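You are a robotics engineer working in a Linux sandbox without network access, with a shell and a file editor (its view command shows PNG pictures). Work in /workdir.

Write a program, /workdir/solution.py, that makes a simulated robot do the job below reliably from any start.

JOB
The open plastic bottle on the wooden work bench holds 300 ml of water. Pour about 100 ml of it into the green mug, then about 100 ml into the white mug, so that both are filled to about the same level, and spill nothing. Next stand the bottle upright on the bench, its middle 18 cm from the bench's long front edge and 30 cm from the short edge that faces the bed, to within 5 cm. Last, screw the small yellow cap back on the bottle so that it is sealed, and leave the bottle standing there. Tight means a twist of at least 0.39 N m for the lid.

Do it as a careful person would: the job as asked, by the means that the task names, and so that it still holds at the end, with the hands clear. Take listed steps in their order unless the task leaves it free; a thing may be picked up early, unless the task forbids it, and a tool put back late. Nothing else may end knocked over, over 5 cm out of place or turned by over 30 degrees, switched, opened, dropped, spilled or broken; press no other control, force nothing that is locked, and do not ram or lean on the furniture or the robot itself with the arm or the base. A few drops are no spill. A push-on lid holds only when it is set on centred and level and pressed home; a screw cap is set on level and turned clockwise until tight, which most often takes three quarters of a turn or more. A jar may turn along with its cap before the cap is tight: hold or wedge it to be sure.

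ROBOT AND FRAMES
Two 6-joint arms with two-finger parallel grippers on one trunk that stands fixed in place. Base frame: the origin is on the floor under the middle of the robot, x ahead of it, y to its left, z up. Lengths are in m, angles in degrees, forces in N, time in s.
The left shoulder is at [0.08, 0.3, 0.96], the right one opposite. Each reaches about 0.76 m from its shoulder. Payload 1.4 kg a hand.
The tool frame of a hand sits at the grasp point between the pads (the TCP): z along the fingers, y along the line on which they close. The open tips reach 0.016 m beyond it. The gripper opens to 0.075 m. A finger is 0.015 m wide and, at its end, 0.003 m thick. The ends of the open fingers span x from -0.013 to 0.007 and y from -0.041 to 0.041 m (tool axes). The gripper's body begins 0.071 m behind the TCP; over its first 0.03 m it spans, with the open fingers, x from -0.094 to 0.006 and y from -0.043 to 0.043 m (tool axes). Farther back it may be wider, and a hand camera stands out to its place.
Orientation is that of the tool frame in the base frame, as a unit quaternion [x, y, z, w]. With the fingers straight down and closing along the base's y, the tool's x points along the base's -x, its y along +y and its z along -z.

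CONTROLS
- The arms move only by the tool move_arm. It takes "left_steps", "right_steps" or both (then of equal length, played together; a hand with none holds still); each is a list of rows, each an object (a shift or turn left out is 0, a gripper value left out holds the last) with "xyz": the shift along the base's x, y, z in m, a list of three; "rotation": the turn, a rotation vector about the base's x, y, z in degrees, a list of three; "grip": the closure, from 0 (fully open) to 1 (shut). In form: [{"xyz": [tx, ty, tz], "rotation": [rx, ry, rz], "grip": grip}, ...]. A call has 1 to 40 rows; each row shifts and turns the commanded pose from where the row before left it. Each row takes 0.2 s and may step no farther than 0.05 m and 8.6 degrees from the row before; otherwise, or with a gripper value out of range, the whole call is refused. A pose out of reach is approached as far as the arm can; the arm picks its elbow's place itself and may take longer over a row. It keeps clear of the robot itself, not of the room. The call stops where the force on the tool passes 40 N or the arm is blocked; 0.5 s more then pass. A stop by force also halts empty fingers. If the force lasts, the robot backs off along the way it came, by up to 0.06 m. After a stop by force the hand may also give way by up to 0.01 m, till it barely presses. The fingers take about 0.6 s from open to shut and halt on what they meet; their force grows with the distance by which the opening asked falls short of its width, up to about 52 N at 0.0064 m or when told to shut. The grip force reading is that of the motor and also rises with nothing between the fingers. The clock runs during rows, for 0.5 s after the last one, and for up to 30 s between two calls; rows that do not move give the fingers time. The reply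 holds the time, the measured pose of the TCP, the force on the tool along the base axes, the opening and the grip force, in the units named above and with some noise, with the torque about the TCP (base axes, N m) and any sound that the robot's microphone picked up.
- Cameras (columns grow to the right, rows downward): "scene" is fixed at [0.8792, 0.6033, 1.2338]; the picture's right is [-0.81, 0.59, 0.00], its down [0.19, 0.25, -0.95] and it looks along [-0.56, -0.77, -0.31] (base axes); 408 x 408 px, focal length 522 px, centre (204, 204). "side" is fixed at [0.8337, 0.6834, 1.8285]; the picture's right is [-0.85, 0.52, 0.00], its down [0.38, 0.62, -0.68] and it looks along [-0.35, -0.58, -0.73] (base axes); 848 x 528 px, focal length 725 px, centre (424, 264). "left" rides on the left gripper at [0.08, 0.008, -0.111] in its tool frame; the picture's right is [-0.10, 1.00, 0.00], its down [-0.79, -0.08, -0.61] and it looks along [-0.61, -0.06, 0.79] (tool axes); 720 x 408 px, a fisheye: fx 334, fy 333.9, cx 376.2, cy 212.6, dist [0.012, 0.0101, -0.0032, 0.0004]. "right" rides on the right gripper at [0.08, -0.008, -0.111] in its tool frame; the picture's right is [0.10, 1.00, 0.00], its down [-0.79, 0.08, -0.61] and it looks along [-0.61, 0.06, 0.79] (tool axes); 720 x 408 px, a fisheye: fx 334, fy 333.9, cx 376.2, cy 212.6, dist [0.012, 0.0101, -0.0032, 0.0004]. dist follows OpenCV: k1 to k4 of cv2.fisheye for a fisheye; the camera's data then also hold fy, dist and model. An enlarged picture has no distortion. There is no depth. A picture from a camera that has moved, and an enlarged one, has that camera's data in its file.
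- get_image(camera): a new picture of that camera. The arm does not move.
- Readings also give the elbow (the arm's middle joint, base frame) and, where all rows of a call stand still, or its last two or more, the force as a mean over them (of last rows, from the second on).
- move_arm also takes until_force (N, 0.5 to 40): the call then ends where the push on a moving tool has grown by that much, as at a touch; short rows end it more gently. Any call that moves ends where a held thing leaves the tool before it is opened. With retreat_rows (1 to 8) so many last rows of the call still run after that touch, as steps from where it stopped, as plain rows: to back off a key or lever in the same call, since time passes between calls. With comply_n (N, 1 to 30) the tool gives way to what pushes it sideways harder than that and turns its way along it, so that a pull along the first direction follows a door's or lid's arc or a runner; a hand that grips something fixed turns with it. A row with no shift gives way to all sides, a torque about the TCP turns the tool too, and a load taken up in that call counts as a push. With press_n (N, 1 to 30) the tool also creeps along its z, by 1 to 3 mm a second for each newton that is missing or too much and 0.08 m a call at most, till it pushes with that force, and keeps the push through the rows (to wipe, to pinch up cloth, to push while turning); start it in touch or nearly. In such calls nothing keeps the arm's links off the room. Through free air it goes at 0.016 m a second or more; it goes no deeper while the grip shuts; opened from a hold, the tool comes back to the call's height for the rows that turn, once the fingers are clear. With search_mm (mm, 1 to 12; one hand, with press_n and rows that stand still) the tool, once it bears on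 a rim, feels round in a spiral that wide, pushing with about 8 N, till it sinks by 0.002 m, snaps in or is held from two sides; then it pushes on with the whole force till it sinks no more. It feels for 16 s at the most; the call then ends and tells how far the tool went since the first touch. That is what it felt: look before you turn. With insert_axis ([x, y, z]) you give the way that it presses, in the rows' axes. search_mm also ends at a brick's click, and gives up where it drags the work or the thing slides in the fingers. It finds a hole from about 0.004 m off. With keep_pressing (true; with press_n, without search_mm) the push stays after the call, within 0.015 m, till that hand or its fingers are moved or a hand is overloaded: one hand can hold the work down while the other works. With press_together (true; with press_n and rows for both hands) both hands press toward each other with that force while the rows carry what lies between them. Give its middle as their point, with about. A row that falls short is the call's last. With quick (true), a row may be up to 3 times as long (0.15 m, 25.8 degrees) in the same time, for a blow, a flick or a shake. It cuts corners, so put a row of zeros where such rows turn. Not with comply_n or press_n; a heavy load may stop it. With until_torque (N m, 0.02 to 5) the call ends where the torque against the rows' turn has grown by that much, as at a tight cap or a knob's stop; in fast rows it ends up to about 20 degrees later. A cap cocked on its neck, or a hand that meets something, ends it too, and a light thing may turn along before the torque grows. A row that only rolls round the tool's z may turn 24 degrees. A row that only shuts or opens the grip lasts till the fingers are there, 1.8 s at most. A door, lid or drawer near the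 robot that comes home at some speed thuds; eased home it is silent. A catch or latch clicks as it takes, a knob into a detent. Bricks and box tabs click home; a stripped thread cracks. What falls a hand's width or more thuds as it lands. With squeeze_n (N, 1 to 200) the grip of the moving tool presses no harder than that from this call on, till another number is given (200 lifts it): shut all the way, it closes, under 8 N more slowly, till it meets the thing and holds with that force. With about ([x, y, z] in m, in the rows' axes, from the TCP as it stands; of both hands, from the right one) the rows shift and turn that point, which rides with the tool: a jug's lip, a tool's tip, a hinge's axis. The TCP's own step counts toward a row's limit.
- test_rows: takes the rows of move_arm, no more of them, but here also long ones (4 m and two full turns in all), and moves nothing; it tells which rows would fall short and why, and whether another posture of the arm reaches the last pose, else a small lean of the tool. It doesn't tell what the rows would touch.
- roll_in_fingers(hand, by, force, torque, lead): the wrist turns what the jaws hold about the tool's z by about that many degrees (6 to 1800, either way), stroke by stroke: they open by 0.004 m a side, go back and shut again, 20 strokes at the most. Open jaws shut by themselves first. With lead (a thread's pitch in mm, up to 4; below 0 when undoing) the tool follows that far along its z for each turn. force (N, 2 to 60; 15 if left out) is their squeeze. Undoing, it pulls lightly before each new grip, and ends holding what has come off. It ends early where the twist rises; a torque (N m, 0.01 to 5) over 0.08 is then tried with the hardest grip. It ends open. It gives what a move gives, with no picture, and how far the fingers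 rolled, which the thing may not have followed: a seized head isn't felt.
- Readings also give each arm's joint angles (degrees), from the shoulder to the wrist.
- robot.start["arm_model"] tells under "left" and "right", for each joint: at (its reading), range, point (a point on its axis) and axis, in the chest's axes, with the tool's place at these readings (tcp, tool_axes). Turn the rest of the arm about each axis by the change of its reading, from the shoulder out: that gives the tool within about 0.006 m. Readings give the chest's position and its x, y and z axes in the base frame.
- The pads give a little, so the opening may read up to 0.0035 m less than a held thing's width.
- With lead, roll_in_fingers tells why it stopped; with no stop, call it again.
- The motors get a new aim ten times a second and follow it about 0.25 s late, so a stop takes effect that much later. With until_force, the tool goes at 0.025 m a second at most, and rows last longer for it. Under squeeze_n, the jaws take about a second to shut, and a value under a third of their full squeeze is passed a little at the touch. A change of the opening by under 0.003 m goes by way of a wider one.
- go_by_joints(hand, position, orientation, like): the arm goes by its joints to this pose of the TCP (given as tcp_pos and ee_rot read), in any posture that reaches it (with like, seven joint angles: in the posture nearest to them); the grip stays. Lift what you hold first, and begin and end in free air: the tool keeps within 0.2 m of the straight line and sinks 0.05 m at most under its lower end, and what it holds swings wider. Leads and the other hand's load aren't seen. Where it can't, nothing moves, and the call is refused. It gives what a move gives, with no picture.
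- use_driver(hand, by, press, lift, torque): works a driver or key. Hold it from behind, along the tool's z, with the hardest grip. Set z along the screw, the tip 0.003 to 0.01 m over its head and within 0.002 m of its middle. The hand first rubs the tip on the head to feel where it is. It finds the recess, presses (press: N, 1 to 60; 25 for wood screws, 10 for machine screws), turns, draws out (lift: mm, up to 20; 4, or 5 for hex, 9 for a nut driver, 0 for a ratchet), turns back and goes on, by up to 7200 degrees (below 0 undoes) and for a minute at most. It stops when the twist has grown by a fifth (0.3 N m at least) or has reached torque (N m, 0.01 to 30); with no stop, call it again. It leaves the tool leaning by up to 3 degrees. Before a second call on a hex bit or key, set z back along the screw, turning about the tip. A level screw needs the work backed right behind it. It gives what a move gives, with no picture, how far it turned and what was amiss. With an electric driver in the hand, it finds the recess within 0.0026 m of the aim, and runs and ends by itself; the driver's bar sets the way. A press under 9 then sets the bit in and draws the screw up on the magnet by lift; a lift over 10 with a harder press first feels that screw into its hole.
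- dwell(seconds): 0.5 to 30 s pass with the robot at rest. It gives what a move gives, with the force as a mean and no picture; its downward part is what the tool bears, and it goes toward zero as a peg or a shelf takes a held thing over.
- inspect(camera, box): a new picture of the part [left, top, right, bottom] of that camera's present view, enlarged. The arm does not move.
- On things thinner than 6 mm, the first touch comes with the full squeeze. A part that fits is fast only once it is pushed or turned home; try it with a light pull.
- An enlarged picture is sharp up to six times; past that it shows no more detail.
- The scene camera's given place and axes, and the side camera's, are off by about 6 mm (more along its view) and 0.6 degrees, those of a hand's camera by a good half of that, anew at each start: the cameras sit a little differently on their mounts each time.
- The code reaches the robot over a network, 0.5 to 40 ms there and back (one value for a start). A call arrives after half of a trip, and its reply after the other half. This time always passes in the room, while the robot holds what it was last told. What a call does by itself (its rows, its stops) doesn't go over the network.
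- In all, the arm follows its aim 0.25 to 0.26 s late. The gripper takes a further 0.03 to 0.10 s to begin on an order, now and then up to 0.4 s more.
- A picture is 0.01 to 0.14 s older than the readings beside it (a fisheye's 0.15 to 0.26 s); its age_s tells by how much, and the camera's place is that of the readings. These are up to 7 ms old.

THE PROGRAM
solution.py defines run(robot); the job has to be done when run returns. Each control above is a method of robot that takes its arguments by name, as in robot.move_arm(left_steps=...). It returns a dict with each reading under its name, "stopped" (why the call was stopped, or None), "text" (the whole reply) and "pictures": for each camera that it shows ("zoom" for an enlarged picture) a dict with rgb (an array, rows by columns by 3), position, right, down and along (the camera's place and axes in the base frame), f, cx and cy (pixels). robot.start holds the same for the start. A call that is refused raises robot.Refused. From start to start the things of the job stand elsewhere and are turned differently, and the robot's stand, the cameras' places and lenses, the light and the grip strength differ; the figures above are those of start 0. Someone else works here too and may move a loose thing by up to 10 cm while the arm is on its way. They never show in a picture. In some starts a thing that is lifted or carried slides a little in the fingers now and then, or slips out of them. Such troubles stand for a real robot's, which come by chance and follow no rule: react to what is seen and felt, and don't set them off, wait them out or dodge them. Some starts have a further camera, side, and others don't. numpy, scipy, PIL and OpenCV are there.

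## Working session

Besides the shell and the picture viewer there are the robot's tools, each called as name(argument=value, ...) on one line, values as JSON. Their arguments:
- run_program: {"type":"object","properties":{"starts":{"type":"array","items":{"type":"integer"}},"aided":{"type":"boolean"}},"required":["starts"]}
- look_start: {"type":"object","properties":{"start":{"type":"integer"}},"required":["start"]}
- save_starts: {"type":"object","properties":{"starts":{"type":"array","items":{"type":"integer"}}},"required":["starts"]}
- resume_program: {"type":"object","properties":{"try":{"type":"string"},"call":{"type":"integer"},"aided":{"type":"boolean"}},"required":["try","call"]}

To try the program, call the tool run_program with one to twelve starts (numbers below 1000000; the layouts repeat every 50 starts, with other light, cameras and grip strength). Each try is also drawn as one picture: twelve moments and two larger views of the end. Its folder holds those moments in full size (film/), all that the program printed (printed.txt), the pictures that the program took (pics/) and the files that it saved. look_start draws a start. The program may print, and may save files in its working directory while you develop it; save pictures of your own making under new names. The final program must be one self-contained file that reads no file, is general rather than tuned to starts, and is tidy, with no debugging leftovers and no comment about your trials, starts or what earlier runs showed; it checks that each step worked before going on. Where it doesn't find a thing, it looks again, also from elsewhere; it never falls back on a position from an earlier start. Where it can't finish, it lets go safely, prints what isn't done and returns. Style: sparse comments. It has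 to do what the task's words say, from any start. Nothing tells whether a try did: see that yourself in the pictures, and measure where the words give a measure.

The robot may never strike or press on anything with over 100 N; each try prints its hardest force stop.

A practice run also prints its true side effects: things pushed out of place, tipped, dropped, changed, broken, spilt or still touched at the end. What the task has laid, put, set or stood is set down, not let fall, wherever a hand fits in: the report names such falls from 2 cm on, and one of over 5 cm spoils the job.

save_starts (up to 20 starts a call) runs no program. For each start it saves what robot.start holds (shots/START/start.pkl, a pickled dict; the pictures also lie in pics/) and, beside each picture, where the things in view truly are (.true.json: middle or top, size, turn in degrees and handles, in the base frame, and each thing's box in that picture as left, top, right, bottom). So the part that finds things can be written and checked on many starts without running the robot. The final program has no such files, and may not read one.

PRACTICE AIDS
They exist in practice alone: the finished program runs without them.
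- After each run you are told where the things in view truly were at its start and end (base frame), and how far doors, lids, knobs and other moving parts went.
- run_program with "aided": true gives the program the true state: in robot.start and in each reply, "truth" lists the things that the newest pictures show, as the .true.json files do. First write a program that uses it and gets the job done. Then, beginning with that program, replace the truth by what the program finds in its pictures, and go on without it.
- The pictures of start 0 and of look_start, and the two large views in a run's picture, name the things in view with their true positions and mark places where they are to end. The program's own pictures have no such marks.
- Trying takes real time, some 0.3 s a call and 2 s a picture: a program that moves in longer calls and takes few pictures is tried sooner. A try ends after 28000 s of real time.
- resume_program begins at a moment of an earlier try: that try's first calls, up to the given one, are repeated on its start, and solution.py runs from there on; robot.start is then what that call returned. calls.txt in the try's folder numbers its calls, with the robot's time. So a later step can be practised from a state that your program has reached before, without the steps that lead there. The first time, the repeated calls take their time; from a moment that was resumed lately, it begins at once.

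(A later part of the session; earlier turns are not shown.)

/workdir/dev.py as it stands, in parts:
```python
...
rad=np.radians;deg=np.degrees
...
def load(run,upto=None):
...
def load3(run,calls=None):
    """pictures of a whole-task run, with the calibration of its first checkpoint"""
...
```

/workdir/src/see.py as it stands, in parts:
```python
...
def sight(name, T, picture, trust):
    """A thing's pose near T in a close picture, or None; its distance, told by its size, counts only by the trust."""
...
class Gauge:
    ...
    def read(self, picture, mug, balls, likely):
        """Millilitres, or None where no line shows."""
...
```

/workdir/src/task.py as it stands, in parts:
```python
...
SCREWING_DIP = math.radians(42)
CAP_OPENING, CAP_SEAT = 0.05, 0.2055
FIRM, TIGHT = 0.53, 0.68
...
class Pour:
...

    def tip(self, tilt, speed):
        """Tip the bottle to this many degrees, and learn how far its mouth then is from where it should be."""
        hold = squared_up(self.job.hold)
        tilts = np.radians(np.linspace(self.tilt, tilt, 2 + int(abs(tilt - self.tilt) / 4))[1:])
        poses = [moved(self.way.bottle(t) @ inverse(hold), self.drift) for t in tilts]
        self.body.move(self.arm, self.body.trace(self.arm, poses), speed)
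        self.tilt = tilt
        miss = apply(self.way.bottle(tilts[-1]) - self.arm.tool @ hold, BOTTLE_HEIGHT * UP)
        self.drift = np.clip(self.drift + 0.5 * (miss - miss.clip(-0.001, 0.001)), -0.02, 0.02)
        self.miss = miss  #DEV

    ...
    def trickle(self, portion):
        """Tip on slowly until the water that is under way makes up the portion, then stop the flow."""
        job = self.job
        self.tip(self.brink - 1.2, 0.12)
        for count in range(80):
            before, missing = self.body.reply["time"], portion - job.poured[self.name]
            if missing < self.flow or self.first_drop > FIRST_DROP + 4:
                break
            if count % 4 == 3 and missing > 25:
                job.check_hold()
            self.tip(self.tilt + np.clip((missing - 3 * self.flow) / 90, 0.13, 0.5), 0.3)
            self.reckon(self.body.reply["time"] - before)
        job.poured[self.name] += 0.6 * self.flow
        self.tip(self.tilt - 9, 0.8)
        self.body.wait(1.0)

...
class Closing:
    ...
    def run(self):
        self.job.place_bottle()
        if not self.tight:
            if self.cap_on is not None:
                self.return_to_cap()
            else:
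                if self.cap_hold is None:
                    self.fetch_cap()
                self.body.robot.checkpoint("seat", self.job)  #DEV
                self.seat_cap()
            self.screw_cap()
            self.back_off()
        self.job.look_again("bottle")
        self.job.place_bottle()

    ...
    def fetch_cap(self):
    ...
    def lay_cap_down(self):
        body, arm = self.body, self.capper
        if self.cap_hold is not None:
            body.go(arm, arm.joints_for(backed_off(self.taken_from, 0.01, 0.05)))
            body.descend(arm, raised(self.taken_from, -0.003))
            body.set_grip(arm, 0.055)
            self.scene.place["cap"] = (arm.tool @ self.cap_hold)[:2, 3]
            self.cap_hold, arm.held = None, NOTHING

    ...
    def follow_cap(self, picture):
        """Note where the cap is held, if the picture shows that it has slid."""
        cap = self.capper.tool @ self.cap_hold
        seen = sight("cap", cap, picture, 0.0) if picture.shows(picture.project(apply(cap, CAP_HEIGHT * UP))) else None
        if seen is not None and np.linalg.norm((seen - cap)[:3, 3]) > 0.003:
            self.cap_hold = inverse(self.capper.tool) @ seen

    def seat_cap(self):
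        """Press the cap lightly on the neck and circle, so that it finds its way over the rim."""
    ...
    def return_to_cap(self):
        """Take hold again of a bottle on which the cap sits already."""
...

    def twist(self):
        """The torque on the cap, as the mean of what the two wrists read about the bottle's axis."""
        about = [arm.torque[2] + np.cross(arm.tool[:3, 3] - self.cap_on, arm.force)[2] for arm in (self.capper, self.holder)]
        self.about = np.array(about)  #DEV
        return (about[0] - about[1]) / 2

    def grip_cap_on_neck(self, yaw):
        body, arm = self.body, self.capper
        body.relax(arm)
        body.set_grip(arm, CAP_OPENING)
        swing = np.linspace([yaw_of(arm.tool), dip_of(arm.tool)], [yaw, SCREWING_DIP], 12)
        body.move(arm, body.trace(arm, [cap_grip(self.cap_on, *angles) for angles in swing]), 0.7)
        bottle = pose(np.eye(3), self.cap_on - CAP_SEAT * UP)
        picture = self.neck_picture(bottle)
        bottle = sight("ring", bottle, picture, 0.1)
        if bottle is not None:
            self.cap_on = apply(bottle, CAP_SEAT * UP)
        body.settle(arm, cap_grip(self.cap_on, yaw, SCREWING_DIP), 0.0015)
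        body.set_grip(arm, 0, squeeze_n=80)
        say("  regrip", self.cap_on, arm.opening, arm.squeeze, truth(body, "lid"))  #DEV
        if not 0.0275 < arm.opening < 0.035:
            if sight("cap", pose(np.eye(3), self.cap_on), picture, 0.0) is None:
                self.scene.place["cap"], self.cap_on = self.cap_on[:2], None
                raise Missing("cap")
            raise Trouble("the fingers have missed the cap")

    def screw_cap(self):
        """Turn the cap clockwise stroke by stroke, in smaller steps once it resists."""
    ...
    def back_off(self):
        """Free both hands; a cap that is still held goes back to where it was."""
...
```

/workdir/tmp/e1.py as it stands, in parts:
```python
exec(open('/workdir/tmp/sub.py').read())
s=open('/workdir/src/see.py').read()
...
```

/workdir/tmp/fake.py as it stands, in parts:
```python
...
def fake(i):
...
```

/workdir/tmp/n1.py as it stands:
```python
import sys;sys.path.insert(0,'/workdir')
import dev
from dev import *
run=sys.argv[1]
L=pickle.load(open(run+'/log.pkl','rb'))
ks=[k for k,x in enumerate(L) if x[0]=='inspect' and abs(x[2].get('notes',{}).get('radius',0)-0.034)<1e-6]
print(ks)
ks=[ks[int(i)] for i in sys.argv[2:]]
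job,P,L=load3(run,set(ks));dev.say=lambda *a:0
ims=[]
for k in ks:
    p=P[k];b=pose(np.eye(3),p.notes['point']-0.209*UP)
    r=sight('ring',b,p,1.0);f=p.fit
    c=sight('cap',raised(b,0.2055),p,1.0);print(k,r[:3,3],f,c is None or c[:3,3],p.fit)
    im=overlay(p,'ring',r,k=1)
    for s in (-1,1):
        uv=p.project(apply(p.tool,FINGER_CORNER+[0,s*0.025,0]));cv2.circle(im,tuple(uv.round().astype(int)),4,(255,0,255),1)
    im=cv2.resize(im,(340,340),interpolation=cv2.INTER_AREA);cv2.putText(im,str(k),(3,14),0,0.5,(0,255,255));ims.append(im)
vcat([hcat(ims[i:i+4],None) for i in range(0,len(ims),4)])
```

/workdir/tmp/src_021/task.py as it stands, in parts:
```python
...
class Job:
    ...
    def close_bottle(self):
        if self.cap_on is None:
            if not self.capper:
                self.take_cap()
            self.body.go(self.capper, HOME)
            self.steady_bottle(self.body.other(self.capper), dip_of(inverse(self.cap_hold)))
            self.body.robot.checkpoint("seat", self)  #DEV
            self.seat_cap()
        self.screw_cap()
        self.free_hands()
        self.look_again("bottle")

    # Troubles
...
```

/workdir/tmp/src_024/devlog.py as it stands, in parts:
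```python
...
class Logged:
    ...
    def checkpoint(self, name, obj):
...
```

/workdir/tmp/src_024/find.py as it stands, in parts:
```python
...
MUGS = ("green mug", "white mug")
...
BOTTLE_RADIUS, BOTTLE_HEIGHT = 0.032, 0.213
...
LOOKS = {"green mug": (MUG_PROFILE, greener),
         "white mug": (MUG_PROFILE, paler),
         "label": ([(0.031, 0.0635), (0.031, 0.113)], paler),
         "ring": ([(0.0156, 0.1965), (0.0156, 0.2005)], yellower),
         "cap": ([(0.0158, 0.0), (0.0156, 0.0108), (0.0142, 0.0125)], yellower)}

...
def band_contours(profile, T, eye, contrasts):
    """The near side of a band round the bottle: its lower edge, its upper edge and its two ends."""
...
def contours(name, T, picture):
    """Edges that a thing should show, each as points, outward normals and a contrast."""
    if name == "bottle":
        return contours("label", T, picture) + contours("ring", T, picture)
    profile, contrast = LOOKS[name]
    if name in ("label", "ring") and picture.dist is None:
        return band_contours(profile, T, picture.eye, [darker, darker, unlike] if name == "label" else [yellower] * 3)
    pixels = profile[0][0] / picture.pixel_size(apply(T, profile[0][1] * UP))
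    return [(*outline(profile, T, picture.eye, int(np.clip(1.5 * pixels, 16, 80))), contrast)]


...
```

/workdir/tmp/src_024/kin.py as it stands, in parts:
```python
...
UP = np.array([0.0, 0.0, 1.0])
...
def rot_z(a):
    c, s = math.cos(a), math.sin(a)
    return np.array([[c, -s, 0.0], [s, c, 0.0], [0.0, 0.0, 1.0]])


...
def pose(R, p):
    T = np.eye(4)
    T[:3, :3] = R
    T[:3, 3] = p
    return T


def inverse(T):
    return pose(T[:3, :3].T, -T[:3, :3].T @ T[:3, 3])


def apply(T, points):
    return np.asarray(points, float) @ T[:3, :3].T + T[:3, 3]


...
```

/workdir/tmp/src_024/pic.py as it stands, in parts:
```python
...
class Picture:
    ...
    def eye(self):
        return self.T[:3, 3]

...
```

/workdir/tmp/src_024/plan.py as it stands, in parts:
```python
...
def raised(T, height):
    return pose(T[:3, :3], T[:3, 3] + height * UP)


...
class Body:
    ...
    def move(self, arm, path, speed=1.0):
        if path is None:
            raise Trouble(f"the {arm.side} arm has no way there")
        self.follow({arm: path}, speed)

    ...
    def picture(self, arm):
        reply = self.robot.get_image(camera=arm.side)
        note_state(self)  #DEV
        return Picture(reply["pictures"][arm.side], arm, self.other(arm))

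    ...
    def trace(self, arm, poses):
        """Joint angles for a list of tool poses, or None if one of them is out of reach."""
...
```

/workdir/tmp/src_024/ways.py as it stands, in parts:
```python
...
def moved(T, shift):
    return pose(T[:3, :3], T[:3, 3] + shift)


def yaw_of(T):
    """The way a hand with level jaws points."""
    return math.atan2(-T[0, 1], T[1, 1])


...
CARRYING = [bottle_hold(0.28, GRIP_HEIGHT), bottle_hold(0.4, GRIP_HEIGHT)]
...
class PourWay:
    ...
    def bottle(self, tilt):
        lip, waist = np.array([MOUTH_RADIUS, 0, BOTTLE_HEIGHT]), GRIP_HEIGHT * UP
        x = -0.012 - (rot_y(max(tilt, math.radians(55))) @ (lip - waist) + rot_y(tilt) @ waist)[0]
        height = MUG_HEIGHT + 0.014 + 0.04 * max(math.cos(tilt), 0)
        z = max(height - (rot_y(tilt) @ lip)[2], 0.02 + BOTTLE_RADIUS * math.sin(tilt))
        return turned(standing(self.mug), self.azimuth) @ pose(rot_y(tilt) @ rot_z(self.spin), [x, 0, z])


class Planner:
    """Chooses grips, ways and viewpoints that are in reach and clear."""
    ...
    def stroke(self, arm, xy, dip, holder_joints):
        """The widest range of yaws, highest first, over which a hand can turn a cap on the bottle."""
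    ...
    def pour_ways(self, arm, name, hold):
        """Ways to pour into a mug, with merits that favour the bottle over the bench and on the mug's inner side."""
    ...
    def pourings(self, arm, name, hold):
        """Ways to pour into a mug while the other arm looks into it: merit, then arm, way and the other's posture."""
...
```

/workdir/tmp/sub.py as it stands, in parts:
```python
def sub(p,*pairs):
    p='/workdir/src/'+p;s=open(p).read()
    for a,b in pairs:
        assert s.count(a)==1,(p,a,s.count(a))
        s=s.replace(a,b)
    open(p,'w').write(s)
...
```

```bash
cd /workdir; sed -n '/    def match/,$p' src/pic.py | head -40; cat > tmp/n3.py <<'E'
import sys;sys.path.insert(0,'/workdir')
import dev
from dev import *
old=dev.contours
def mk(c):
    def contours(name,T,picture):
        if name!='closed': return old(name,T,picture)
        return old('ring',T,picture)+[band_contours([(0.0157,0.206),(0.0157,0.215)],T,picture.eye,[c]*3)[2]]*2
    return contours
dev.LOOKS['closed']=dev.LOOKS['ring']
for run in sorted(glob.glob('runs/024_start*'))[int(sys.argv[1])::2]:
    L=pickle.load(open(run+'/log.pkl','rb'))
    ks=[k for k,x in enumerate(L) if x[0]=='inspect' and abs(x[2].get('notes',{}).get('radius',0)-0.034)<1e-6]
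    ks=[k for k in ks if L[k-1][2][L[k][1]['camera']+'_grip_width']>0.04]
    job,P,L=load3(run,set(ks));dev.say=lambda *a:0
    for tag,name,c in (('ring','ring',None),('yel','closed',yellower),('unl','closed',unlike)):
        dev.contours=mk(c);out=[]
        for k in ks[::1+len(ks)//12]:
            p=P[k];b=pose(np.eye(3),p.notes['point']-0.209*UP)
            r=sight(name,b,p,1.0);lid=[x['centre'] for x in p.truth if x['name']=='lid'][0]
            if r is None: out.append('none');continue
            e=(r[:3,3]-[*lid[:2],0.76])@rot_z(yaw_of(p.tool))*1000
            out.append(f'{e[0]:.0f},{e[2]:.0f}({p.fit[0]*10:.0f})')
        print(run[-3:],tag,' '.join(out),flush=True)
E
(python3 tmp/n3.py 0 > tmp/o0.txt &); python3 tmp/n3.py 1; sleep 8; cat tmp/o0.txt
```

```text
    def match(self, points, normals, contrast, slack):
        """Seek the picture's edge near each outline point.

        Returns its offset along the normal, a robust weight, whether the point is in view, and whether it fits.
        """
        pixel = self.pixel_size(points)
        reach = max(3, math.ceil(slack / pixel.mean()))
        steps = np.arange(-reach - 3, reach + 3.1, 0.5)
        uv = self.project(points[:, None] + normals[:, None] * (pixel[:, None] * steps)[..., None])
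        rgb, shown = sample(self.smooth, uv), self.shows(uv)
        inner, outer = (rgb[:, :-12] + rgb[:, 3:-9]) / 2, (rgb[:, 9:-3] + rgb[:, 12:]) / 2
        shown = shown[:, :-12] & shown[:, 12:]
        drop = contrast(self.tint(inner), self.tint(outer)) * shown
        best = (np.sqrt(drop.clip(0)) * (1 - 0.3 * (steps[6:-6] / reach) ** 2)).argmax(1)
        change = (outer - inner)[np.arange(len(best)), best]
        slope = (np.gradient(rgb, axis=1) * change[:, None]).sum(2).clip(0) ** 2
        offset = steps[best + 6]
        for _ in range(3):
            window = slope * np.exp(-((steps - offset[:, None]) / 2.0) ** 2) + 1e-9
            offset = window @ steps / window.sum(1)
        seen = shown[:, 2 * reach]
        found = seen & (drop.max(1) > 1) & (np.abs(offset) < reach)
        weight = found / (1 + (offset / (0.3 * reach)) ** 2) / (0.8 * pixel)
        return offset * pixel, weight, seen, found & (np.abs(offset) < 1.5)
203 ring -3,4(6) -2,3(7) -2,3(7) -2,4(7)
203 yel -1,3(6) -2,3(6) -1,3(5) -1,3(5)
203 unl 3,1(6) 2,2(7) 2,2(7) 8,0(6)
205 ring 2,2(6) 3,2(6) 4,2(6) 4,2(6) 4,2(6)
205 yel 4,1(7) 4,2(7) 5,2(7) 4,2(7) 4,2(7)
205 unl 4,1(7) 4,2(7) 5,2(8) 4,2(8) 4,2(8)
208 ring -1,3(7) -0,3(7) 0,3(7) 1,3(7) -2,4(6)
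208 yel 1,3(5) 1,3(4) 0,3(5) 2,3(6) -0,3(4)
208 unl 10,-0(6) 9,0(6) 7,1(6) 12,-1(7) 9,0(7)
210 ring -1,7(7) -1,7(6) 1,6(6) -1,7(7) -0,7(7)
210 yel 0,6(6) -0,6(6) 2,6(5) 0,6(4) 5,5(4)
210 unl 2,5(7) 2,5(7) 3,5(7) 3,5(7) 3,6(7)
221 ring -1,3(6) -0,3(6) -0,3(6) 0,3(6) 0,2(6)
221 yel 4,1(5) 10,-1(4) 11,-1(6) 8,-0(5) 3,1(6)
221 unl 4,1(7) 4,1(7) 4,1(7) 4,1(7) 3,1(7)
248 ring 1,2(5) 3,2(6) 3,2(6) 2,2(6) 3,2(6)
248 yel 3,2(7) 4,2(7) 4,2(8) 3,2(7) 4,1(7)
248 unl 3,2(7) 4,2(7) 4,2(8) 3,2(7) 4,1(7)
201 ring 2,3(8) -5,6(8) 0,4(7) 1,5(6) -2,6(6) -10,9(7) -9,8(7) -7,7(7) -3,6(7) 1,6(6) 2,6(6)
201 yel 3,3(7) -3,5(6) 2,4(8) 3,4(6) 3,5(6) 5,5(7) 9,3(7) 9,3(6) 5,4(7) 4,-0(8) 5,-1(8)
201 unl 2,3(9) -4,6(8) 2,4(8) 3,4(6) 3,5(6) 5,5(7) 2,5(6) 2,5(6) 1,5(7) 4,-0(8) 5,-1(8)
204 ring 1,3(6) 3,3(6) 3,3(6) 3,3(6) 4,4(6)
204 yel 3,3(7) 3,3(7) 4,3(7) 3,3(7) 3,4(7)
204 unl 3,3(7) 3,3(8) 4,3(7) 3,3(7) 3,4(7)
206 ring -1,0(7) -1,1(7) -1,1(7) -0,1(7) -0,1(6)
206 yel 1,-0(5) 2,-0(6) 1,0(5) 1,0(6) 2,0(6)
206 unl 4,-1(6) 4,-1(7) 10,-2(7) 2,-0(8) 4,-1(7)
209 ring 1,4(7) 0,4(7) 2,4(7) 2,4(7) 3,4(7)
209 yel 2,3(4) 2,4(4) 3,4(5) 2,4(5) 2,4(5)
209 unl 3,3(7) 2,4(8) 4,3(8) 4,4(8) 4,3(8)
213 ring -5,8(6) -7,9(7) -6,9(7) -5,9(7) -8,10(7)
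213 yel -16,11(6) -7,9(8) -4,8(8) -4,8(8) -6,9(7)
213 unl 4,5(6) 3,6(8) 5,5(7) 5,6(7) 3,6(8)
236 ring 2,4(6) 2,4(6) 0,4(5) 1,4(6) 1,4(5)
236 yel 1,4(7) 1,4(7) 2,4(7) 1,4(7) 2,3(7)
236 unl 1,4(7) 1,4(7) 2,4(7) 1,4(8) 2,3(7)
```

```bash
cd /workdir; cat > tmp/e2.py <<'E'
exec(open('/workdir/tmp/sub.py').read())
sub('find.py',('''         "cap": ([(0.0158, 0.0), (0.0156, 0.0108), (0.0142, 0.0125)], yellower)}''','''         "cap": ([(0.0158, 0.0), (0.0156, 0.0108), (0.0142, 0.0125)], yellower),
         "capped neck": ([(0.0154, 0.206), (0.0154, 0.215)], unlike)}'''),
('''    profile, contrast = LOOKS[name]
    if name in''','''    profile, contrast = LOOKS[name]
    if name == "capped neck":
        return contours("ring", T, picture) + 2 * band_contours(profile, T, picture.eye, [contrast] * 3)[2:]
    if name in'''))
sub('task.py',("CAP_OPENING, CAP_SEAT = 0.05, 0.2055","CAP_OPENING, CAP_SEAT = 0.05, 0.203"),
('sight("ring", bottle, picture, 0.1)','sight("capped neck", bottle, picture, 0.15)'),
('''        if not self.tight:
            if self.cap_on is not None:
                self.return_to_cap()
            else:
                if self.cap_hold is None:
                    self.fetch_cap()
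                self.body.robot.checkpoint("seat", self.job)  #DEV
                self.seat_cap()
            self.screw_cap()
''','''        if self.cap_on is None:
            self.fetch_cap()
            self.body.robot.checkpoint("seat", self.job)  #DEV
            self.seat_cap()
            if len(self.stroke()) < 9:
                self.back_off()
        if not self.tight:
            if not self.capper:
                self.return_to_cap()
            self.screw_cap()
'''),
('''    def twist(self):''','''    def stroke(self):
        return self.planner.stroke(self.capper, self.cap_on[:2], SCREWING_DIP, self.holder.joints)

    def twist(self):'''),
('''        body, arm = self.body, self.capper
        yaws = self.planner.stroke(arm, self.cap_on[:2], SCREWING_DIP, self.holder.joints)
''','''        body, arm, yaws = self.body, self.capper, self.stroke()
'''))
E
python3 tmp/e2.py; ./build.sh; grep -E "TROUBLE|^fill|^grip|^stood" runs/024_start209/say.txt | cut -c1-160; echo; sed -n '/^descend/,/regrip/p' runs/024_start209/say.txt | grep -v review | cut -c1-180
```

```text
grip left 0.0583 33.0 <[0.542, 0.039, 0.867] 0 -87>
fill green mug left [250.  45.]
TROUBLE 168 174.7 the bottle has slipped in the fingers
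stood [0.474  0.0652] <[0.475, 0.069, 0.866] 0 -47>
grip right 0.0587 33.7 <[0.474, 0.069, 0.867] 0 -48>
TROUBLE 209 219.7 the bottle has slipped in the fingers
stood [0.4716 0.0645] <[0.473, 0.068, 0.866] 0 -51>
grip right 0.0592 33.3 <[0.473, 0.068, 0.867] 0 -51>
TROUBLE 252 261.1 this grip gives no way to pour into the white mug
stood [0.4713 0.0617] <[0.473, 0.066, 0.866] 0 -53>
grip right 0.0595 31.9 <[0.473, 0.066, 0.866] 0 -53>
fill white mug right [340.  45.]
stood [ 0.5121 -0.0547] <[0.513, -0.054, 0.866] 0 -97>
grip right 0.06 31.7 <[0.513, -0.054, 0.867] 0 -97>
TROUBLE 510 537.9 the cap does not go onto the neck
grip right 0.06 32.5 <[0.514, -0.051, 0.867] 0 -97>

descend [-0.3042 -0.2857  0.3267  0.27   -1.8103 -3.7459] [-23.5486  78.4624 -51.818   13.0965   1.3884   0.6969]
cap left 0.0305 [0.0066 0.     0.0122] 38.0 <[0.689, 0.028, 0.767] 1 -90>
  sight ring [ 0.5123 -0.0525  0.76  ] [ 0.5153 -0.0537  0.764 ] 0.7969 1.0 1
  sight cap [ 0.5163 -0.0536  0.9917] [ 0.521  -0.0542  0.9899] 0.55 0.75 1
  sight ring [ 0.5152 -0.0535  0.7641] [ 0.5156 -0.0536  0.7627] 0.7656 1.0 1
hover [ 0.5141 -0.0546  0.9805] <[0.511, -0.059, 0.985] 1 -114> <[0.513, -0.053, 0.867] 0 -97>
press [ 0.5128 -0.0537  0.9755] <[0.51, -0.057, 0.98] 1 -114> <[0.514, -0.053, 0.867] 0 -97>
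  sight ring [ 0.5155 -0.0535  0.7627] [ 0.5181 -0.0519  0.7635] 0.75 1.0 1
seat 0.0 0.001 [ 0.5146 -0.0519  0.9755] <[0.51, -0.057, 0.98] 1 -114> <[0.514, -0.053, 0.867] 0 -97>
  sight cap [ 0.5148 -0.052   0.9925] [ 0.5167 -0.054   0.9926] 0.325 0.5375 1
  sight ring [ 0.5155 -0.0535  0.7627] [ 0.5174 -0.0519  0.7638] 0.7812 1.0 1
  sight cap [ 0.5181 -0.0557  0.9858] [ 0.5203 -0.0579  0.9863] 0.5625 0.75 1
  sight ring [ 0.5175 -0.052   0.7638] [ 0.5166 -0.0529  0.7636] 0.75 1.0 1
hover [ 0.5193 -0.0555  0.9802] <[0.516, -0.06, 0.985] 1 -114> <[0.514, -0.053, 0.867] 0 -97>
press [ 0.5182 -0.0548  0.9752] <[0.515, -0.059, 0.979] 1 -114> <[0.514, -0.052, 0.866] 0 -97>
  sight ring [ 0.5165 -0.0529  0.7636] [ 0.5171 -0.0516  0.7631] 0.75 1.0 1
seat 0.003 0.0014 [ 0.5188 -0.0528  0.9746] <[0.515, -0.058, 0.979] 2 -114> <[0.514, -0.052, 0.866] 0 -97>
  sight cap [ 0.517  -0.0519  0.987 ] [ 0.5191 -0.0542  0.9874] 0.5625 0.75 1
  sight ring [ 0.5165 -0.0529  0.7636] [ 0.5159 -0.0523  0.7634] 0.7656 1.0 1
  sight cap [ 0.5129 -0.052   0.9884] [ 0.515  -0.054   0.9883] 0.55 0.75 1
  sight ring [ 0.516  -0.0524  0.7634] [ 0.5158 -0.0522  0.7634] 0.7656 1.0 1
hover [ 0.5138 -0.0501  0.9788] <[0.511, -0.054, 0.983] 1 -114> <[0.514, -0.052, 0.867] 0 -97>
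press [ 0.5132 -0.0493  0.9754] <[0.51, -0.053, 0.98] 1 -114> <[0.514, -0.052, 0.866] 0 -97>
  sight ring [ 0.5158 -0.0523  0.7634] [ 0.5175 -0.0516  0.7636] 0.7656 1.0 1
seat -0.003 0.0014 [ 0.5126 -0.0467  0.9753] <[0.509, -0.052, 0.98] 2 -114> <[0.514, -0.052, 0.867] 0 -97>
  sight ring [ 0.5158 -0.0523  0.7634] [ 0.5167 -0.0519  0.7637] 0.7969 1.0 1
  sight cap [ 0.517  -0.0524  0.985 ] [ 0.5194 -0.0547  0.9855] 0.5625 0.75 1
  sight ring [ 0.5167 -0.0519  0.7637] [ 0.5173 -0.0518  0.7636] 0.75 1.0 1
hover [ 0.5172 -0.0525  0.9792] <[0.514, -0.057, 0.984] 1 -114> <[0.514, -0.052, 0.867] 0 -97>
press [ 0.5151 -0.0511  0.9758] <[0.512, -0.055, 0.98] 1 -114> <[0.514, -0.052, 0.867] 0 -97>
  sight ring [ 0.5172 -0.0518  0.7637] [ 0.5164 -0.0524  0.7631] 0.7188 1.0 1
seat 0.0 0.0008 [ 0.5151 -0.0511  0.9753] <[0.513, -0.055, 0.98] 2 -114> <[0.514, -0.052, 0.866] 0 -97>
TROUBLE 510 537.9 the cap does not go onto the neck
  sight label [ 0.5123 -0.0525  0.76  ] [ 0.5136 -0.0508  0.7597] 0.7344 1.0 1
  sight label [ 0.5132 -0.0513  0.76  ] [ 0.5134 -0.0498  0.7601] 0.75 1.0 1
grip right 0.06 32.5 <[0.514, -0.051, 0.867] 0 -97>
  sight cap [0.6888 0.0298 0.76  ] [0.689  0.026  0.7605] 0.8 1.0 1
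descend [-0.2411 -0.4053 -0.2039  1.5769  1.6398 -0.3874] [-23.7086  77.922  -51.279   13.0137   1.298    0.8994]
cap left 0.0305 [0.0069 0.     0.0138] 38.0 <[0.688, 0.031, 0.767] 1 -89>
  sight ring [ 0.5132 -0.0501  0.76  ] [ 0.5161 -0.0523  0.7639] 0.7969 1.0 1
  sight cap [ 0.5172 -0.0496  0.9898] [ 0.5194 -0.0533  0.9884] 0.6375 0.6875 1
  sight ring [ 0.5159 -0.0521  0.7641] [ 0.5166 -0.0524  0.7633] 0.7656 1.0 1
hover [ 0.5156 -0.0539  0.9779] <[0.515, -0.055, 0.981] 2 -114> <[0.514, -0.052, 0.867] 0 -97>
press [ 0.515  -0.0538  0.9759] <[0.514, -0.054, 0.979] 2 -114> <[0.514, -0.052, 0.867] 0 -97>
  sight ring [ 0.5165 -0.0523  0.7634] [ 0.5161 -0.0518  0.7636] 0.625 1.0 1
seat 0.0 0.0064 [ 0.5144 -0.0497  0.9701] <[0.512, -0.052, 0.973] 1 -113> <[0.512, -0.052, 0.867] 0 -97>
  sight ring [ 0.5155 -0.051   0.7635] [ 0.5135 -0.0519  0.7638] 0.6875 1.0 1
  regrip [ 0.5148 -0.0524  0.9689] 0.03 58.3 <[0.512, -0.052, 0.973] 0 -114>
```

```bash
cd /workdir; python3 tmp/n1.py runs/024_start209 1 2 4 5 8 11 13 14 | cut -c1-150; for r in runs/024_start*; do echo -n "${r: -3} "; grep -E "^(seat|descend)" $r | awk '/^seat/{printf "%s:%s ",$2,$3} /^descend/{gsub(/[][]/," ");printf "desc(%.1f %.1f %.1f) ",$5,$6,$7}'; echo; done
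```

```text
[451, 454, 465, 468, 472, 478, 481, 485, 492, 495, 500, 508, 572, 575, 586, 591, 609, 624, 637, 655]
454 [ 0.516 -0.054  0.763] (np.float64(0.765625), np.float64(1.0), 1) [ 0.516 -0.054  0.959] (np.float64(0.55), np.float64(1.0), 21)
465 [ 0.518 -0.052  0.763] (np.float64(0.75), np.float64(1.0), 1) [ 0.518 -0.056  0.976] (np.float64(0.5375), np.float64(0.775), 4)
472 [ 0.517 -0.053  0.764] (np.float64(0.75), np.float64(1.0), 1) [ 0.517 -0.054  0.96 ] (np.float64(0.55), np.float64(1.0), 21)
478 [ 0.517 -0.052  0.763] (np.float64(0.75), np.float64(1.0), 1) [ 0.52  -0.059  0.975] (np.float64(0.65), np.float64(0.6875), 5)
492 [ 0.518 -0.052  0.764] (np.float64(0.765625), np.float64(1.0), 1) [ 0.518 -0.053  0.975] (np.float64(0.6), np.float64(0.775), 5)
508 [ 0.517 -0.052  0.763] (np.float64(0.71875), np.float64(1.0), 1) [ 0.52  -0.056  0.975] (np.float64(0.5875), np.float64(0.775), 5)
575 [ 0.517 -0.052  0.763] (np.float64(0.765625), np.float64(1.0), 1) [ 0.517 -0.053  0.96 ] (np.float64(0.55), np.float64(1.0), 21)
586 [ 0.516 -0.052  0.764] (np.float64(0.625), np.float64(1.0), 1) [ 0.521 -0.057  0.968] (np.float64(0.65), np.float64(0.7125), 1)
201 
203 
204 
205 
206 
208 
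209 
210 
213 
221 
236 
248 grep: runs/024_start201: Is a directory
grep: runs/024_start203: Is a directory
grep: runs/024_start204: Is a directory
grep: runs/024_start205: Is a directory
grep: runs/024_start206: Is a directory
grep: runs/024_start208: Is a directory
grep: runs/024_start209: Is a directory
grep: runs/024_start210: Is a directory
grep: runs/024_start213: Is a directory
grep: runs/024_start221: Is a directory
grep: runs/024_start236: Is a directory
grep: runs/024_start248: Is a directory
```

View /workdir/tmp/m.png

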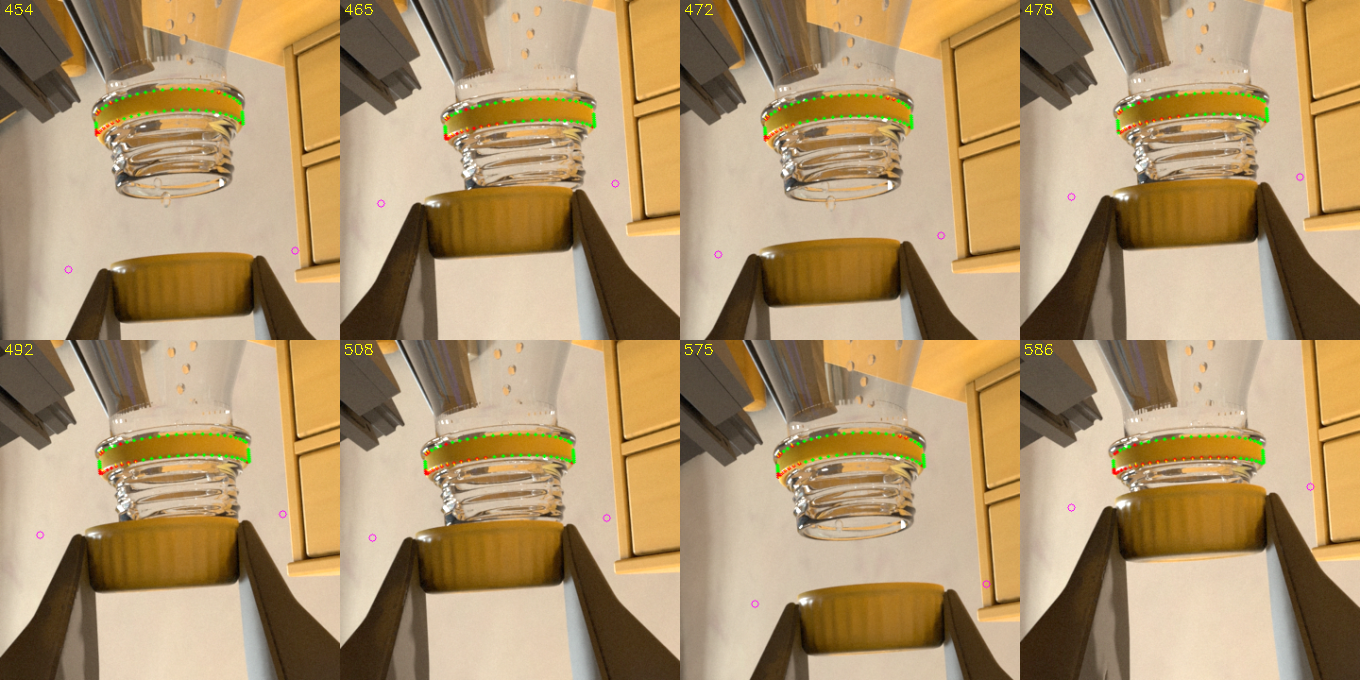

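```bash
cd /workdir; for r in runs/024_start* runs/023_start*; do echo -n "${r: -12} "; grep -E "^(seat|descend)" $r/say.txt | awk '/^seat/{printf "%s:%s ",$2,$3} /^descend/{gsub(/[][]/," ");printf "desc(%.1f %.1f %.1f) ",$5,$6,$7}'; echo; done; for r in runs/024_start*; do sed -n '/^cap /,/^seat/p' $r/say.txt | grep "sight cap" | tr -d '[]' | awk -v r=${r: -3} '{printf "%s dz %.1f share %s/%s | ", r, 1000*($8-$5),$9,$10}'; done; echo; grep -E "^pull" runs/024_start221/say.txt; for r in 208 210; do ls runs/024_start$r | head -20; done
```

```text
024_start201 desc(0.5 1.3 -2.5) 0.0:0.0068 
024_start203 desc(2.6 1.0 -0.5) 0.0:0.0073 
024_start204 desc(1.3 1.6 -1.9) 0.0:0.0008 0.003:0.0008 -0.003:0.0066 
024_start205 desc(0.6 1.4 -0.4) 0.0:0.006 
024_start206 desc(0.9 -0.6 -1.7) 0.0:0.0076 
024_start208 desc(3.0 0.8 0.2) 0.0:0.0072 
024_start209 desc(0.3 -1.8 -3.7) 0.0:0.001 0.003:0.0014 -0.003:0.0014 0.0:0.0008 desc(1.6 1.6 -0.4) 0.0:0.0064 
024_start210 desc(1.3 0.1 -3.2) 0.0:0.007 
024_start213 desc(0.8 -4.0 -0.6) 0.0:0.0076 
024_start221 desc(1.2 0.5 -0.7) 0.0:0.0073 
024_start236 desc(-0.7 0.3 0.3) 0.0:0.0078 
024_start248 desc(1.7 3.4 -0.4) 0.0:0.0061 
023_start202 desc(4.3 -2.9 -2.1) 0.0:0.0072 
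023_start207 desc(-0.4 -0.1 0.4) 0.0:0.0086 
023_start211 desc(4.2 -1.6 1.7) 0.0:0.0075 
023_start213 desc(1.8 2.4 -1.9) 0.0:0.0163 
023_start219 desc(1.3 0.1 3.6) 0.0:0.0088 
023_start224 desc(-0.0 -2.2 2.7) 0.0:0.0079 
023_start229 desc(2.7 1.9 -2.4) 0.0:0.0083 
023_start236 desc(0.7 1.0 0.3) 0.0:0.016 
023_start245 desc(-0.5 -1.0 -3.4) 0.0:0.007 
023_start248 
201 dz 0.5 share 0.75/1.0 | 201 dz -0.5 share 0.525/0.725 | 203 dz -1.6 share 0.7875/1.0 | 203 dz 0.0 share 0.5875/0.7 | 204 dz -0.3 share 0.7375/1.0 | 204 dz -0.1 share 0.575/0.7125 | 205 dz -2.7 share 0.7875/1.0 | 205 dz -3.2 share 0.45/0.825 | 206 dz -2.9 share 0.7375/1.0 | 206 dz -2.3 share 0.4125/0.7125 | 208 dz 0.0 share 0.7875/1.0 | 208 dz -2.3 share 0.4375/0.725 | 209 dz 0.4 share 0.725/1.0 | 209 dz -1.8 share 0.55/0.75 | 209 dz -1.4 share 0.6375/0.6875 | 210 dz 1.1 share 0.775/1.0 | 210 dz -2.6 share 0.475/0.7375 | 213 dz 0.2 share 0.7125/1.0 | 213 dz -2.4 share 0.4375/0.7625 | 221 dz -2.3 share 0.7875/1.0 | 221 dz 0.1 share 0.6875/0.7125 | 236 dz 0.3 share 0.85/1.0 | 236 dz 0.9 share 0.45/0.625 | 248 dz -2.6 share 0.8625/1.0 | 248 dz -0.9 share 0.5625/0.7625 | 
calls.txt
ck_pour_151.pkl
ck_pour_67.pkl
ck_seat_284.pkl
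ck_step1_28.pkl
ck_step2_135.pkl
ck_step3_226.pkl
ck_step4_245.pkl
ck_step5_395.pkl
film
film.png
log.pkl
pics
printed.txt
say.txt
solution.py
calls.txt
ck_pour_154.pkl
ck_pour_69.pkl
ck_seat_340.pkl
ck_step1_28.pkl
ck_step2_132.pkl
ck_step3_236.pkl
ck_step4_298.pkl
ck_step5_441.pkl
film
film.png
log.pkl
pics
printed.txt
say.txt
solution.py
```

```bash
cd /workdir; cat > tmp/mv2.py <<'E'
import sys,pickle,numpy as np
# print every change of a mug's true pose
for run in sys.argv[1:]:
    L=pickle.load(open(run+'/log.pkl','rb'));last={};out=[]
    for k,(n,kw,o) in enumerate(L):
        for x in o.get('truth',[]):
            if x['name']=='mug':
                key=x['centre'][1]>0.02;v=(x['centre'][0],x['centre'][1],x['yaw'],x['tilt'])
                if key in last and v!=last[key][0]: out.append(f"{last[key][1]}-{k} {'L' if key else 'R'} d={np.round(np.subtract(v,last[key][0])*[1000,1000,1,1]).astype(int)}")
                last[key]=(v,k)
    print(run[-3:],'; '.join(out[:12]),len(out))
E
python3 tmp/mv2.py runs/024_start*
```

```text
201  0
203  0
204 72-73 L d=[ 53 -11   4   0] 1
205  0
206  0
208 173-174 R d=[0 0 1 0]; 175-176 R d=[ 0  0 -1  0]; 177-178 R d=[0 0 1 0] 3
209  0
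210 127-128 L d=[-1  0 -1  0] 1
213  0
221  0
236  0
248  0
```

```bash
cd /workdir; cat > tmp/gap.py <<'E'
import sys;sys.path.insert(0,'/workdir')
import pickle,numpy as np,glob
# true lowest point of the tilted bottle's neck over the mug rim (approx by foot_top & tilt)
for run in sys.argv[1:]:
    L=pickle.load(open(run+'/log.pkl','rb'));out=[]
    for k,(n,kw,o) in enumerate(L):
        b=[x for x in o.get('truth',[]) if x['name']=='water bottle']
        if n=='move_arm' and b and b[0]['tilt']>50:
            b=b[0];t=np.radians(b['tilt']);c=b['centre'][2]
            low=lambda h,r:c+(h-0.1065)*np.cos(t)-r*np.sin(t)-0.855
            out.append((k,b['tilt'],low(0.213,0.0126),low(0.1945,0.0163)))
    o=np.array(out);cut=np.r_[0,np.where(np.diff(o[:,0])>12)[0]+1,len(o)]
    print(run[-3:],[f"lip {1000*o[a+3:b,2].min():.0f}-{1000*o[a+3:b-1,2].max():.0f} flange {1000*o[a:b,3].min():.0f}" for a,b in zip(cut,cut[1:]) if b-a>6])
E
python3 tmp/gap.py runs/024_start*; sed -n 122,132p runs/024_start210/calls.txt | cut -c1-150; python3 - <<'E'
import pickle
L=pickle.load(open('/workdir/runs/024_start210/log.pkl','rb'))
for k in range(124,131): print(k,L[k][0],{a:(len(b) if isinstance(b,list) else b) for a,b in L[k][1].items()},[(x['centre'],x['yaw'],x['tilt']) for x in L[k][2]['truth'] if x['name'] in('water bottle','mug')])
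E
```

```text
201 ['lip 5-20 flange -1', 'lip 4-12 flange -2']
203 ['lip 7-18 flange 0', 'lip 7-19 flange 2']
204 ['lip 10-17 flange 5', 'lip 10-14 flange 6']
205 ['lip 13-17 flange 8', 'lip 3-15 flange -2']
206 ['lip 10-21 flange 6', 'lip 9-16 flange 5']
208 ['lip 9-21 flange 1', 'lip 14-22 flange 10']
209 ['lip 19-23 flange 13', 'lip 9-18 flange 4']
210 ['lip 6-21 flange 0', 'lip 12-18 flange 8']
213 ['lip 10-17 flange 6', 'lip 6-14 flange 1']
221 ['lip 15-18 flange 9', 'lip 12-16 flange 8']
236 ['lip 6-13 flange -0', 'lip 7-21 flange 2']
248 ['lip 11-16 flange 6', 'lip 14-17 flange 9']
122 117.2 s move_arm
123 117.2 s inspect
124 118.0 s move_arm
125 118.0 s inspect
126 118.8 s move_arm
127 118.8 s inspect
128 119.8 s move_arm
129 121.3 s dwell
130 121.3 s inspect
131 128.9 s move_arm
132 133.9 s move_arm
124 move_arm {'right_steps': 1} [([0.555, 0.145, 0.873], 39.0, 88), ([0.477, 0.252, 0.807], 98.0, 0), ([0.571, -0.222, 0.807], 59.0, 0)]
125 inspect {'camera': 'left', 'box': 4} [([0.555, 0.145, 0.873], 39.0, 88), ([0.477, 0.252, 0.807], 98.0, 0), ([0.571, -0.222, 0.807], 59.0, 0)]
126 move_arm {'right_steps': 1} [([0.555, 0.146, 0.875], 39.0, 88), ([0.477, 0.252, 0.807], 98.0, 0), ([0.571, -0.222, 0.807], 59.0, 0)]
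127 inspect {'camera': 'left', 'box': 4} [([0.555, 0.146, 0.875], 39.0, 88), ([0.477, 0.252, 0.807], 98.0, 0), ([0.571, -0.222, 0.807], 59.0, 0)]
128 move_arm {'right_steps': 2} [([0.551, 0.148, 0.858], 35.0, 79), ([0.476, 0.252, 0.807], 97.0, 0), ([0.571, -0.222, 0.807], 59.0, 0)]
129 dwell {'seconds': 1.0} [([0.551, 0.148, 0.858], 35.0, 79), ([0.476, 0.252, 0.807], 97.0, 0), ([0.571, -0.222, 0.807], 59.0, 0)]
130 inspect {'camera': 'left', 'box': 4} [([0.551, 0.148, 0.858], 35.0, 79), ([0.476, 0.252, 0.807], 97.0, 0), ([0.571, -0.222, 0.807], 59.0, 0)]
```

```bash
cd /workdir; cat > tmp/e3.py <<'E'
exec(open('/workdir/tmp/sub.py').read())
sub('ways.py',("MUG_HEIGHT + 0.014 + 0.04","MUG_HEIGHT + 0.016 + 0.04"))
sub('task.py',("def tip(self, tilt, speed):","def tip(self, tilt, speed, lift=0.0):"),
('''        tilts = np.radians(np.linspace(self.tilt, tilt, 2 + int(abs(tilt - self.tilt) / 4))[1:])
        poses = [moved(self.way.bottle(t) @ inverse(hold), self.drift) for t in tilts]
        self.body.move(self.arm, self.body.trace(self.arm, poses), speed)
        self.tilt = tilt
        miss = apply(self.way.bottle(tilts[-1]) - self.arm.tool @ hold, BOTTLE_HEIGHT * UP)
''','''        tilts = np.radians(np.linspace(self.tilt, tilt, 2 + int(abs(tilt - self.tilt) / 4))[1:])
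        poses = [raised(self.way.bottle(t), lift) for t in tilts]
        self.body.move(self.arm, self.body.trace(self.arm, [moved(T @ inverse(hold), self.drift) for T in poses]), speed)
        self.tilt = tilt
        miss = apply(poses[-1] - self.arm.tool @ hold, BOTTLE_HEIGHT * UP)
'''),
("self.tip(self.tilt - 9, 0.8)","self.tip(self.tilt - 9, 0.8, 0.007)"),
('''        if seen is not None and np.linalg.norm((seen - cap)[:3, 3]) > 0.003:
            self.cap_hold = inverse(self.capper.tool) @ seen
''','''        if seen is not None and abs(seen[2, 3] - cap[2, 3]) > 0.003:
            self.cap_hold = inverse(self.capper.tool) @ raised(cap, seen[2, 3] - cap[2, 3])
'''),("if the picture shows that it has slid.","if the picture shows that it has slid up or down."))
E
python3 tmp/e3.py; ./build.sh; cat tmp/fake.py; python3 tmp/mv2.py runs/02[0-3]_start* 2>&1 | grep -v " 0$" | cut -c1-200
```

```text
import json
def layout(i):
    o={}
    for f in glob.glob(f'shots/{i}/pics/*.true.json'):
        for x in json.load(open(f))['things']:
            if x['name']=='mug':
                n='green mug' if x['centre'][1]>0 else 'white mug';o[n]=np.array(x['centre'][:2])-0.019*rot_z(rad(x['yaw']))[:2,0];o[n+'h']=rad(x['yaw'])
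            elif x['name']=='water bottle': o['bottle']=np.array(x['centre'][:2])
            elif x['name']=='lid': o['cap']=np.array(x['centre'][:2])
            elif x['name']=='front of the bench': o['edges']=np.array(x['top'][:2])-[.13,.75]
    if 'edges' not in o and 'cap' in o: o['edges']=o['cap']-[.36,.38]
    if 'cap' not in o and 'edges' in o: o['cap']=o['edges']+[.36,.38]
    return o
class FakeRobot:
    start=pickle.load(open('shots/0/start.pkl','rb'))
def fake(i):
    B=Body(FakeRobot());o=layout(i);S=B.scene
    if len(o)<7: return None
    S.edges=o['edges']
    for n in THINGS: S.place[n]=o[n]
    for n in list(LOOKS)[:2]: S.handle[n]=o[n+'h']
    r=np.random.default_rng(i)
    for a in B.arms.values(): a.model[3:6]=rad(r.normal(0,2.2,3));a.q=HOME.copy()
    return B
def put(a,q): a.q=q-a.joint_error(q,a.load);a.aim=a.q.copy()
t34 74-75 L d=[38 33  4  0] 1
211 198-199 R d=[0 0 1 0]; 204-205 R d=[ 0  0 -1  0]; 245-246 R d=[0 0 1 0] 3
224 83-84 L d=[0 0 1 0] 1
229 156-157 R d=[0 1 0 0]; 158-159 R d=[ 0 -1  0  0]; 159-160 R d=[0 1 0 0] 3
236 32-33 R d=[53 27 -2  0]; 34-35 R d=[1 0 0 0]; 35-36 R d=[35 17 -1  0] 3
245 72-73 R d=[-48  85  -2   0] 1
248 228-229 R d=[ 21  -6 -27   0]; 234-235 R d=[ 16  -7 -11   0] 2
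```

```bash
cd /workdir; cat > tmp/t30.py <<'E'
exec(open('dev.py').read());exec(open('tmp/fake.py').read())
rng=np.random.default_rng(int(sys.argv[1]));res=[]
for rep in range(3):
  for i in range(int(sys.argv[1]),50,2):
    for n in MUGS:
        B=fake(i)
        if B is None: continue
        for a in B.arms.values(): a.model[3:6]=rad(rng.normal(0,2.5,3))
        PL=Planner(B);S=B.scene;old=S.place.pop(n)
        for _ in range(100):
            a=rng.uniform(0,7);xy=old+rng.uniform(.04,.1)*np.array([math.cos(a),math.sin(a)])*(rep>0)
            if min(xy-S.edges)>0.05 and all(np.linalg.norm(xy-p)>0.1 for p in S.place.values()): break
        S.place[n]=xy;t=time.time()
        c=[(len(PL.pour_ways(a,n,CARRYING[0])),len(PL.pourings(a,n,CARRYING[0]))) for a in B.arms.values()]
        print(rep,i,n[0],*xy.round(3),*(xy-S.edges).round(3),*c[0],*c[1],round(time.time()-t),flush=True)
E
nohup python3 tmp/t30.py 0 > tmp/mc0.txt 2>&1 &
nohup python3 tmp/t30.py 1 > tmp/mc1.txt 2>&1 &
sleep 20; cat tmp/mc0.txt; cp -r src tmp/src_025
```

```text
0 0 g 0.453 0.158 0.173 0.458 11 11 6 6 2
0 0 w 0.387 -0.236 0.107 0.064 6 6 8 8 2
0 2 g 0.439 0.179 0.209 0.429 5 5 7 7 2
0 2 w 0.446 -0.048 0.216 0.202 4 4 11 11 2
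0 4 g 0.38 0.267 0.1 0.617 4 4 4 4 1
0 4 w 0.472 -0.255 0.192 0.095 0 0 9 6 1
0 6 g 0.562 0.267 0.232 0.567 12 8 0 0 1
0 6 w 0.54 -0.243 0.21 0.057 0 0 16 16 1
0 8 g 0.467 0.209 0.137 0.559 9 8 8 8 2
0 8 w 0.47 -0.253 0.14 0.097 0 0 7 5 1
0 10 g 0.48 0.233 0.15 0.583 11 6 3 3 1
0 10 w 0.561 -0.238 0.231 0.112 0 0 18 16 1
0 12 g 0.45 0.291 0.17 0.641 11 8 0 0 1
0 12 w 0.437 -0.247 0.157 0.103 4 4 9 6 1
```

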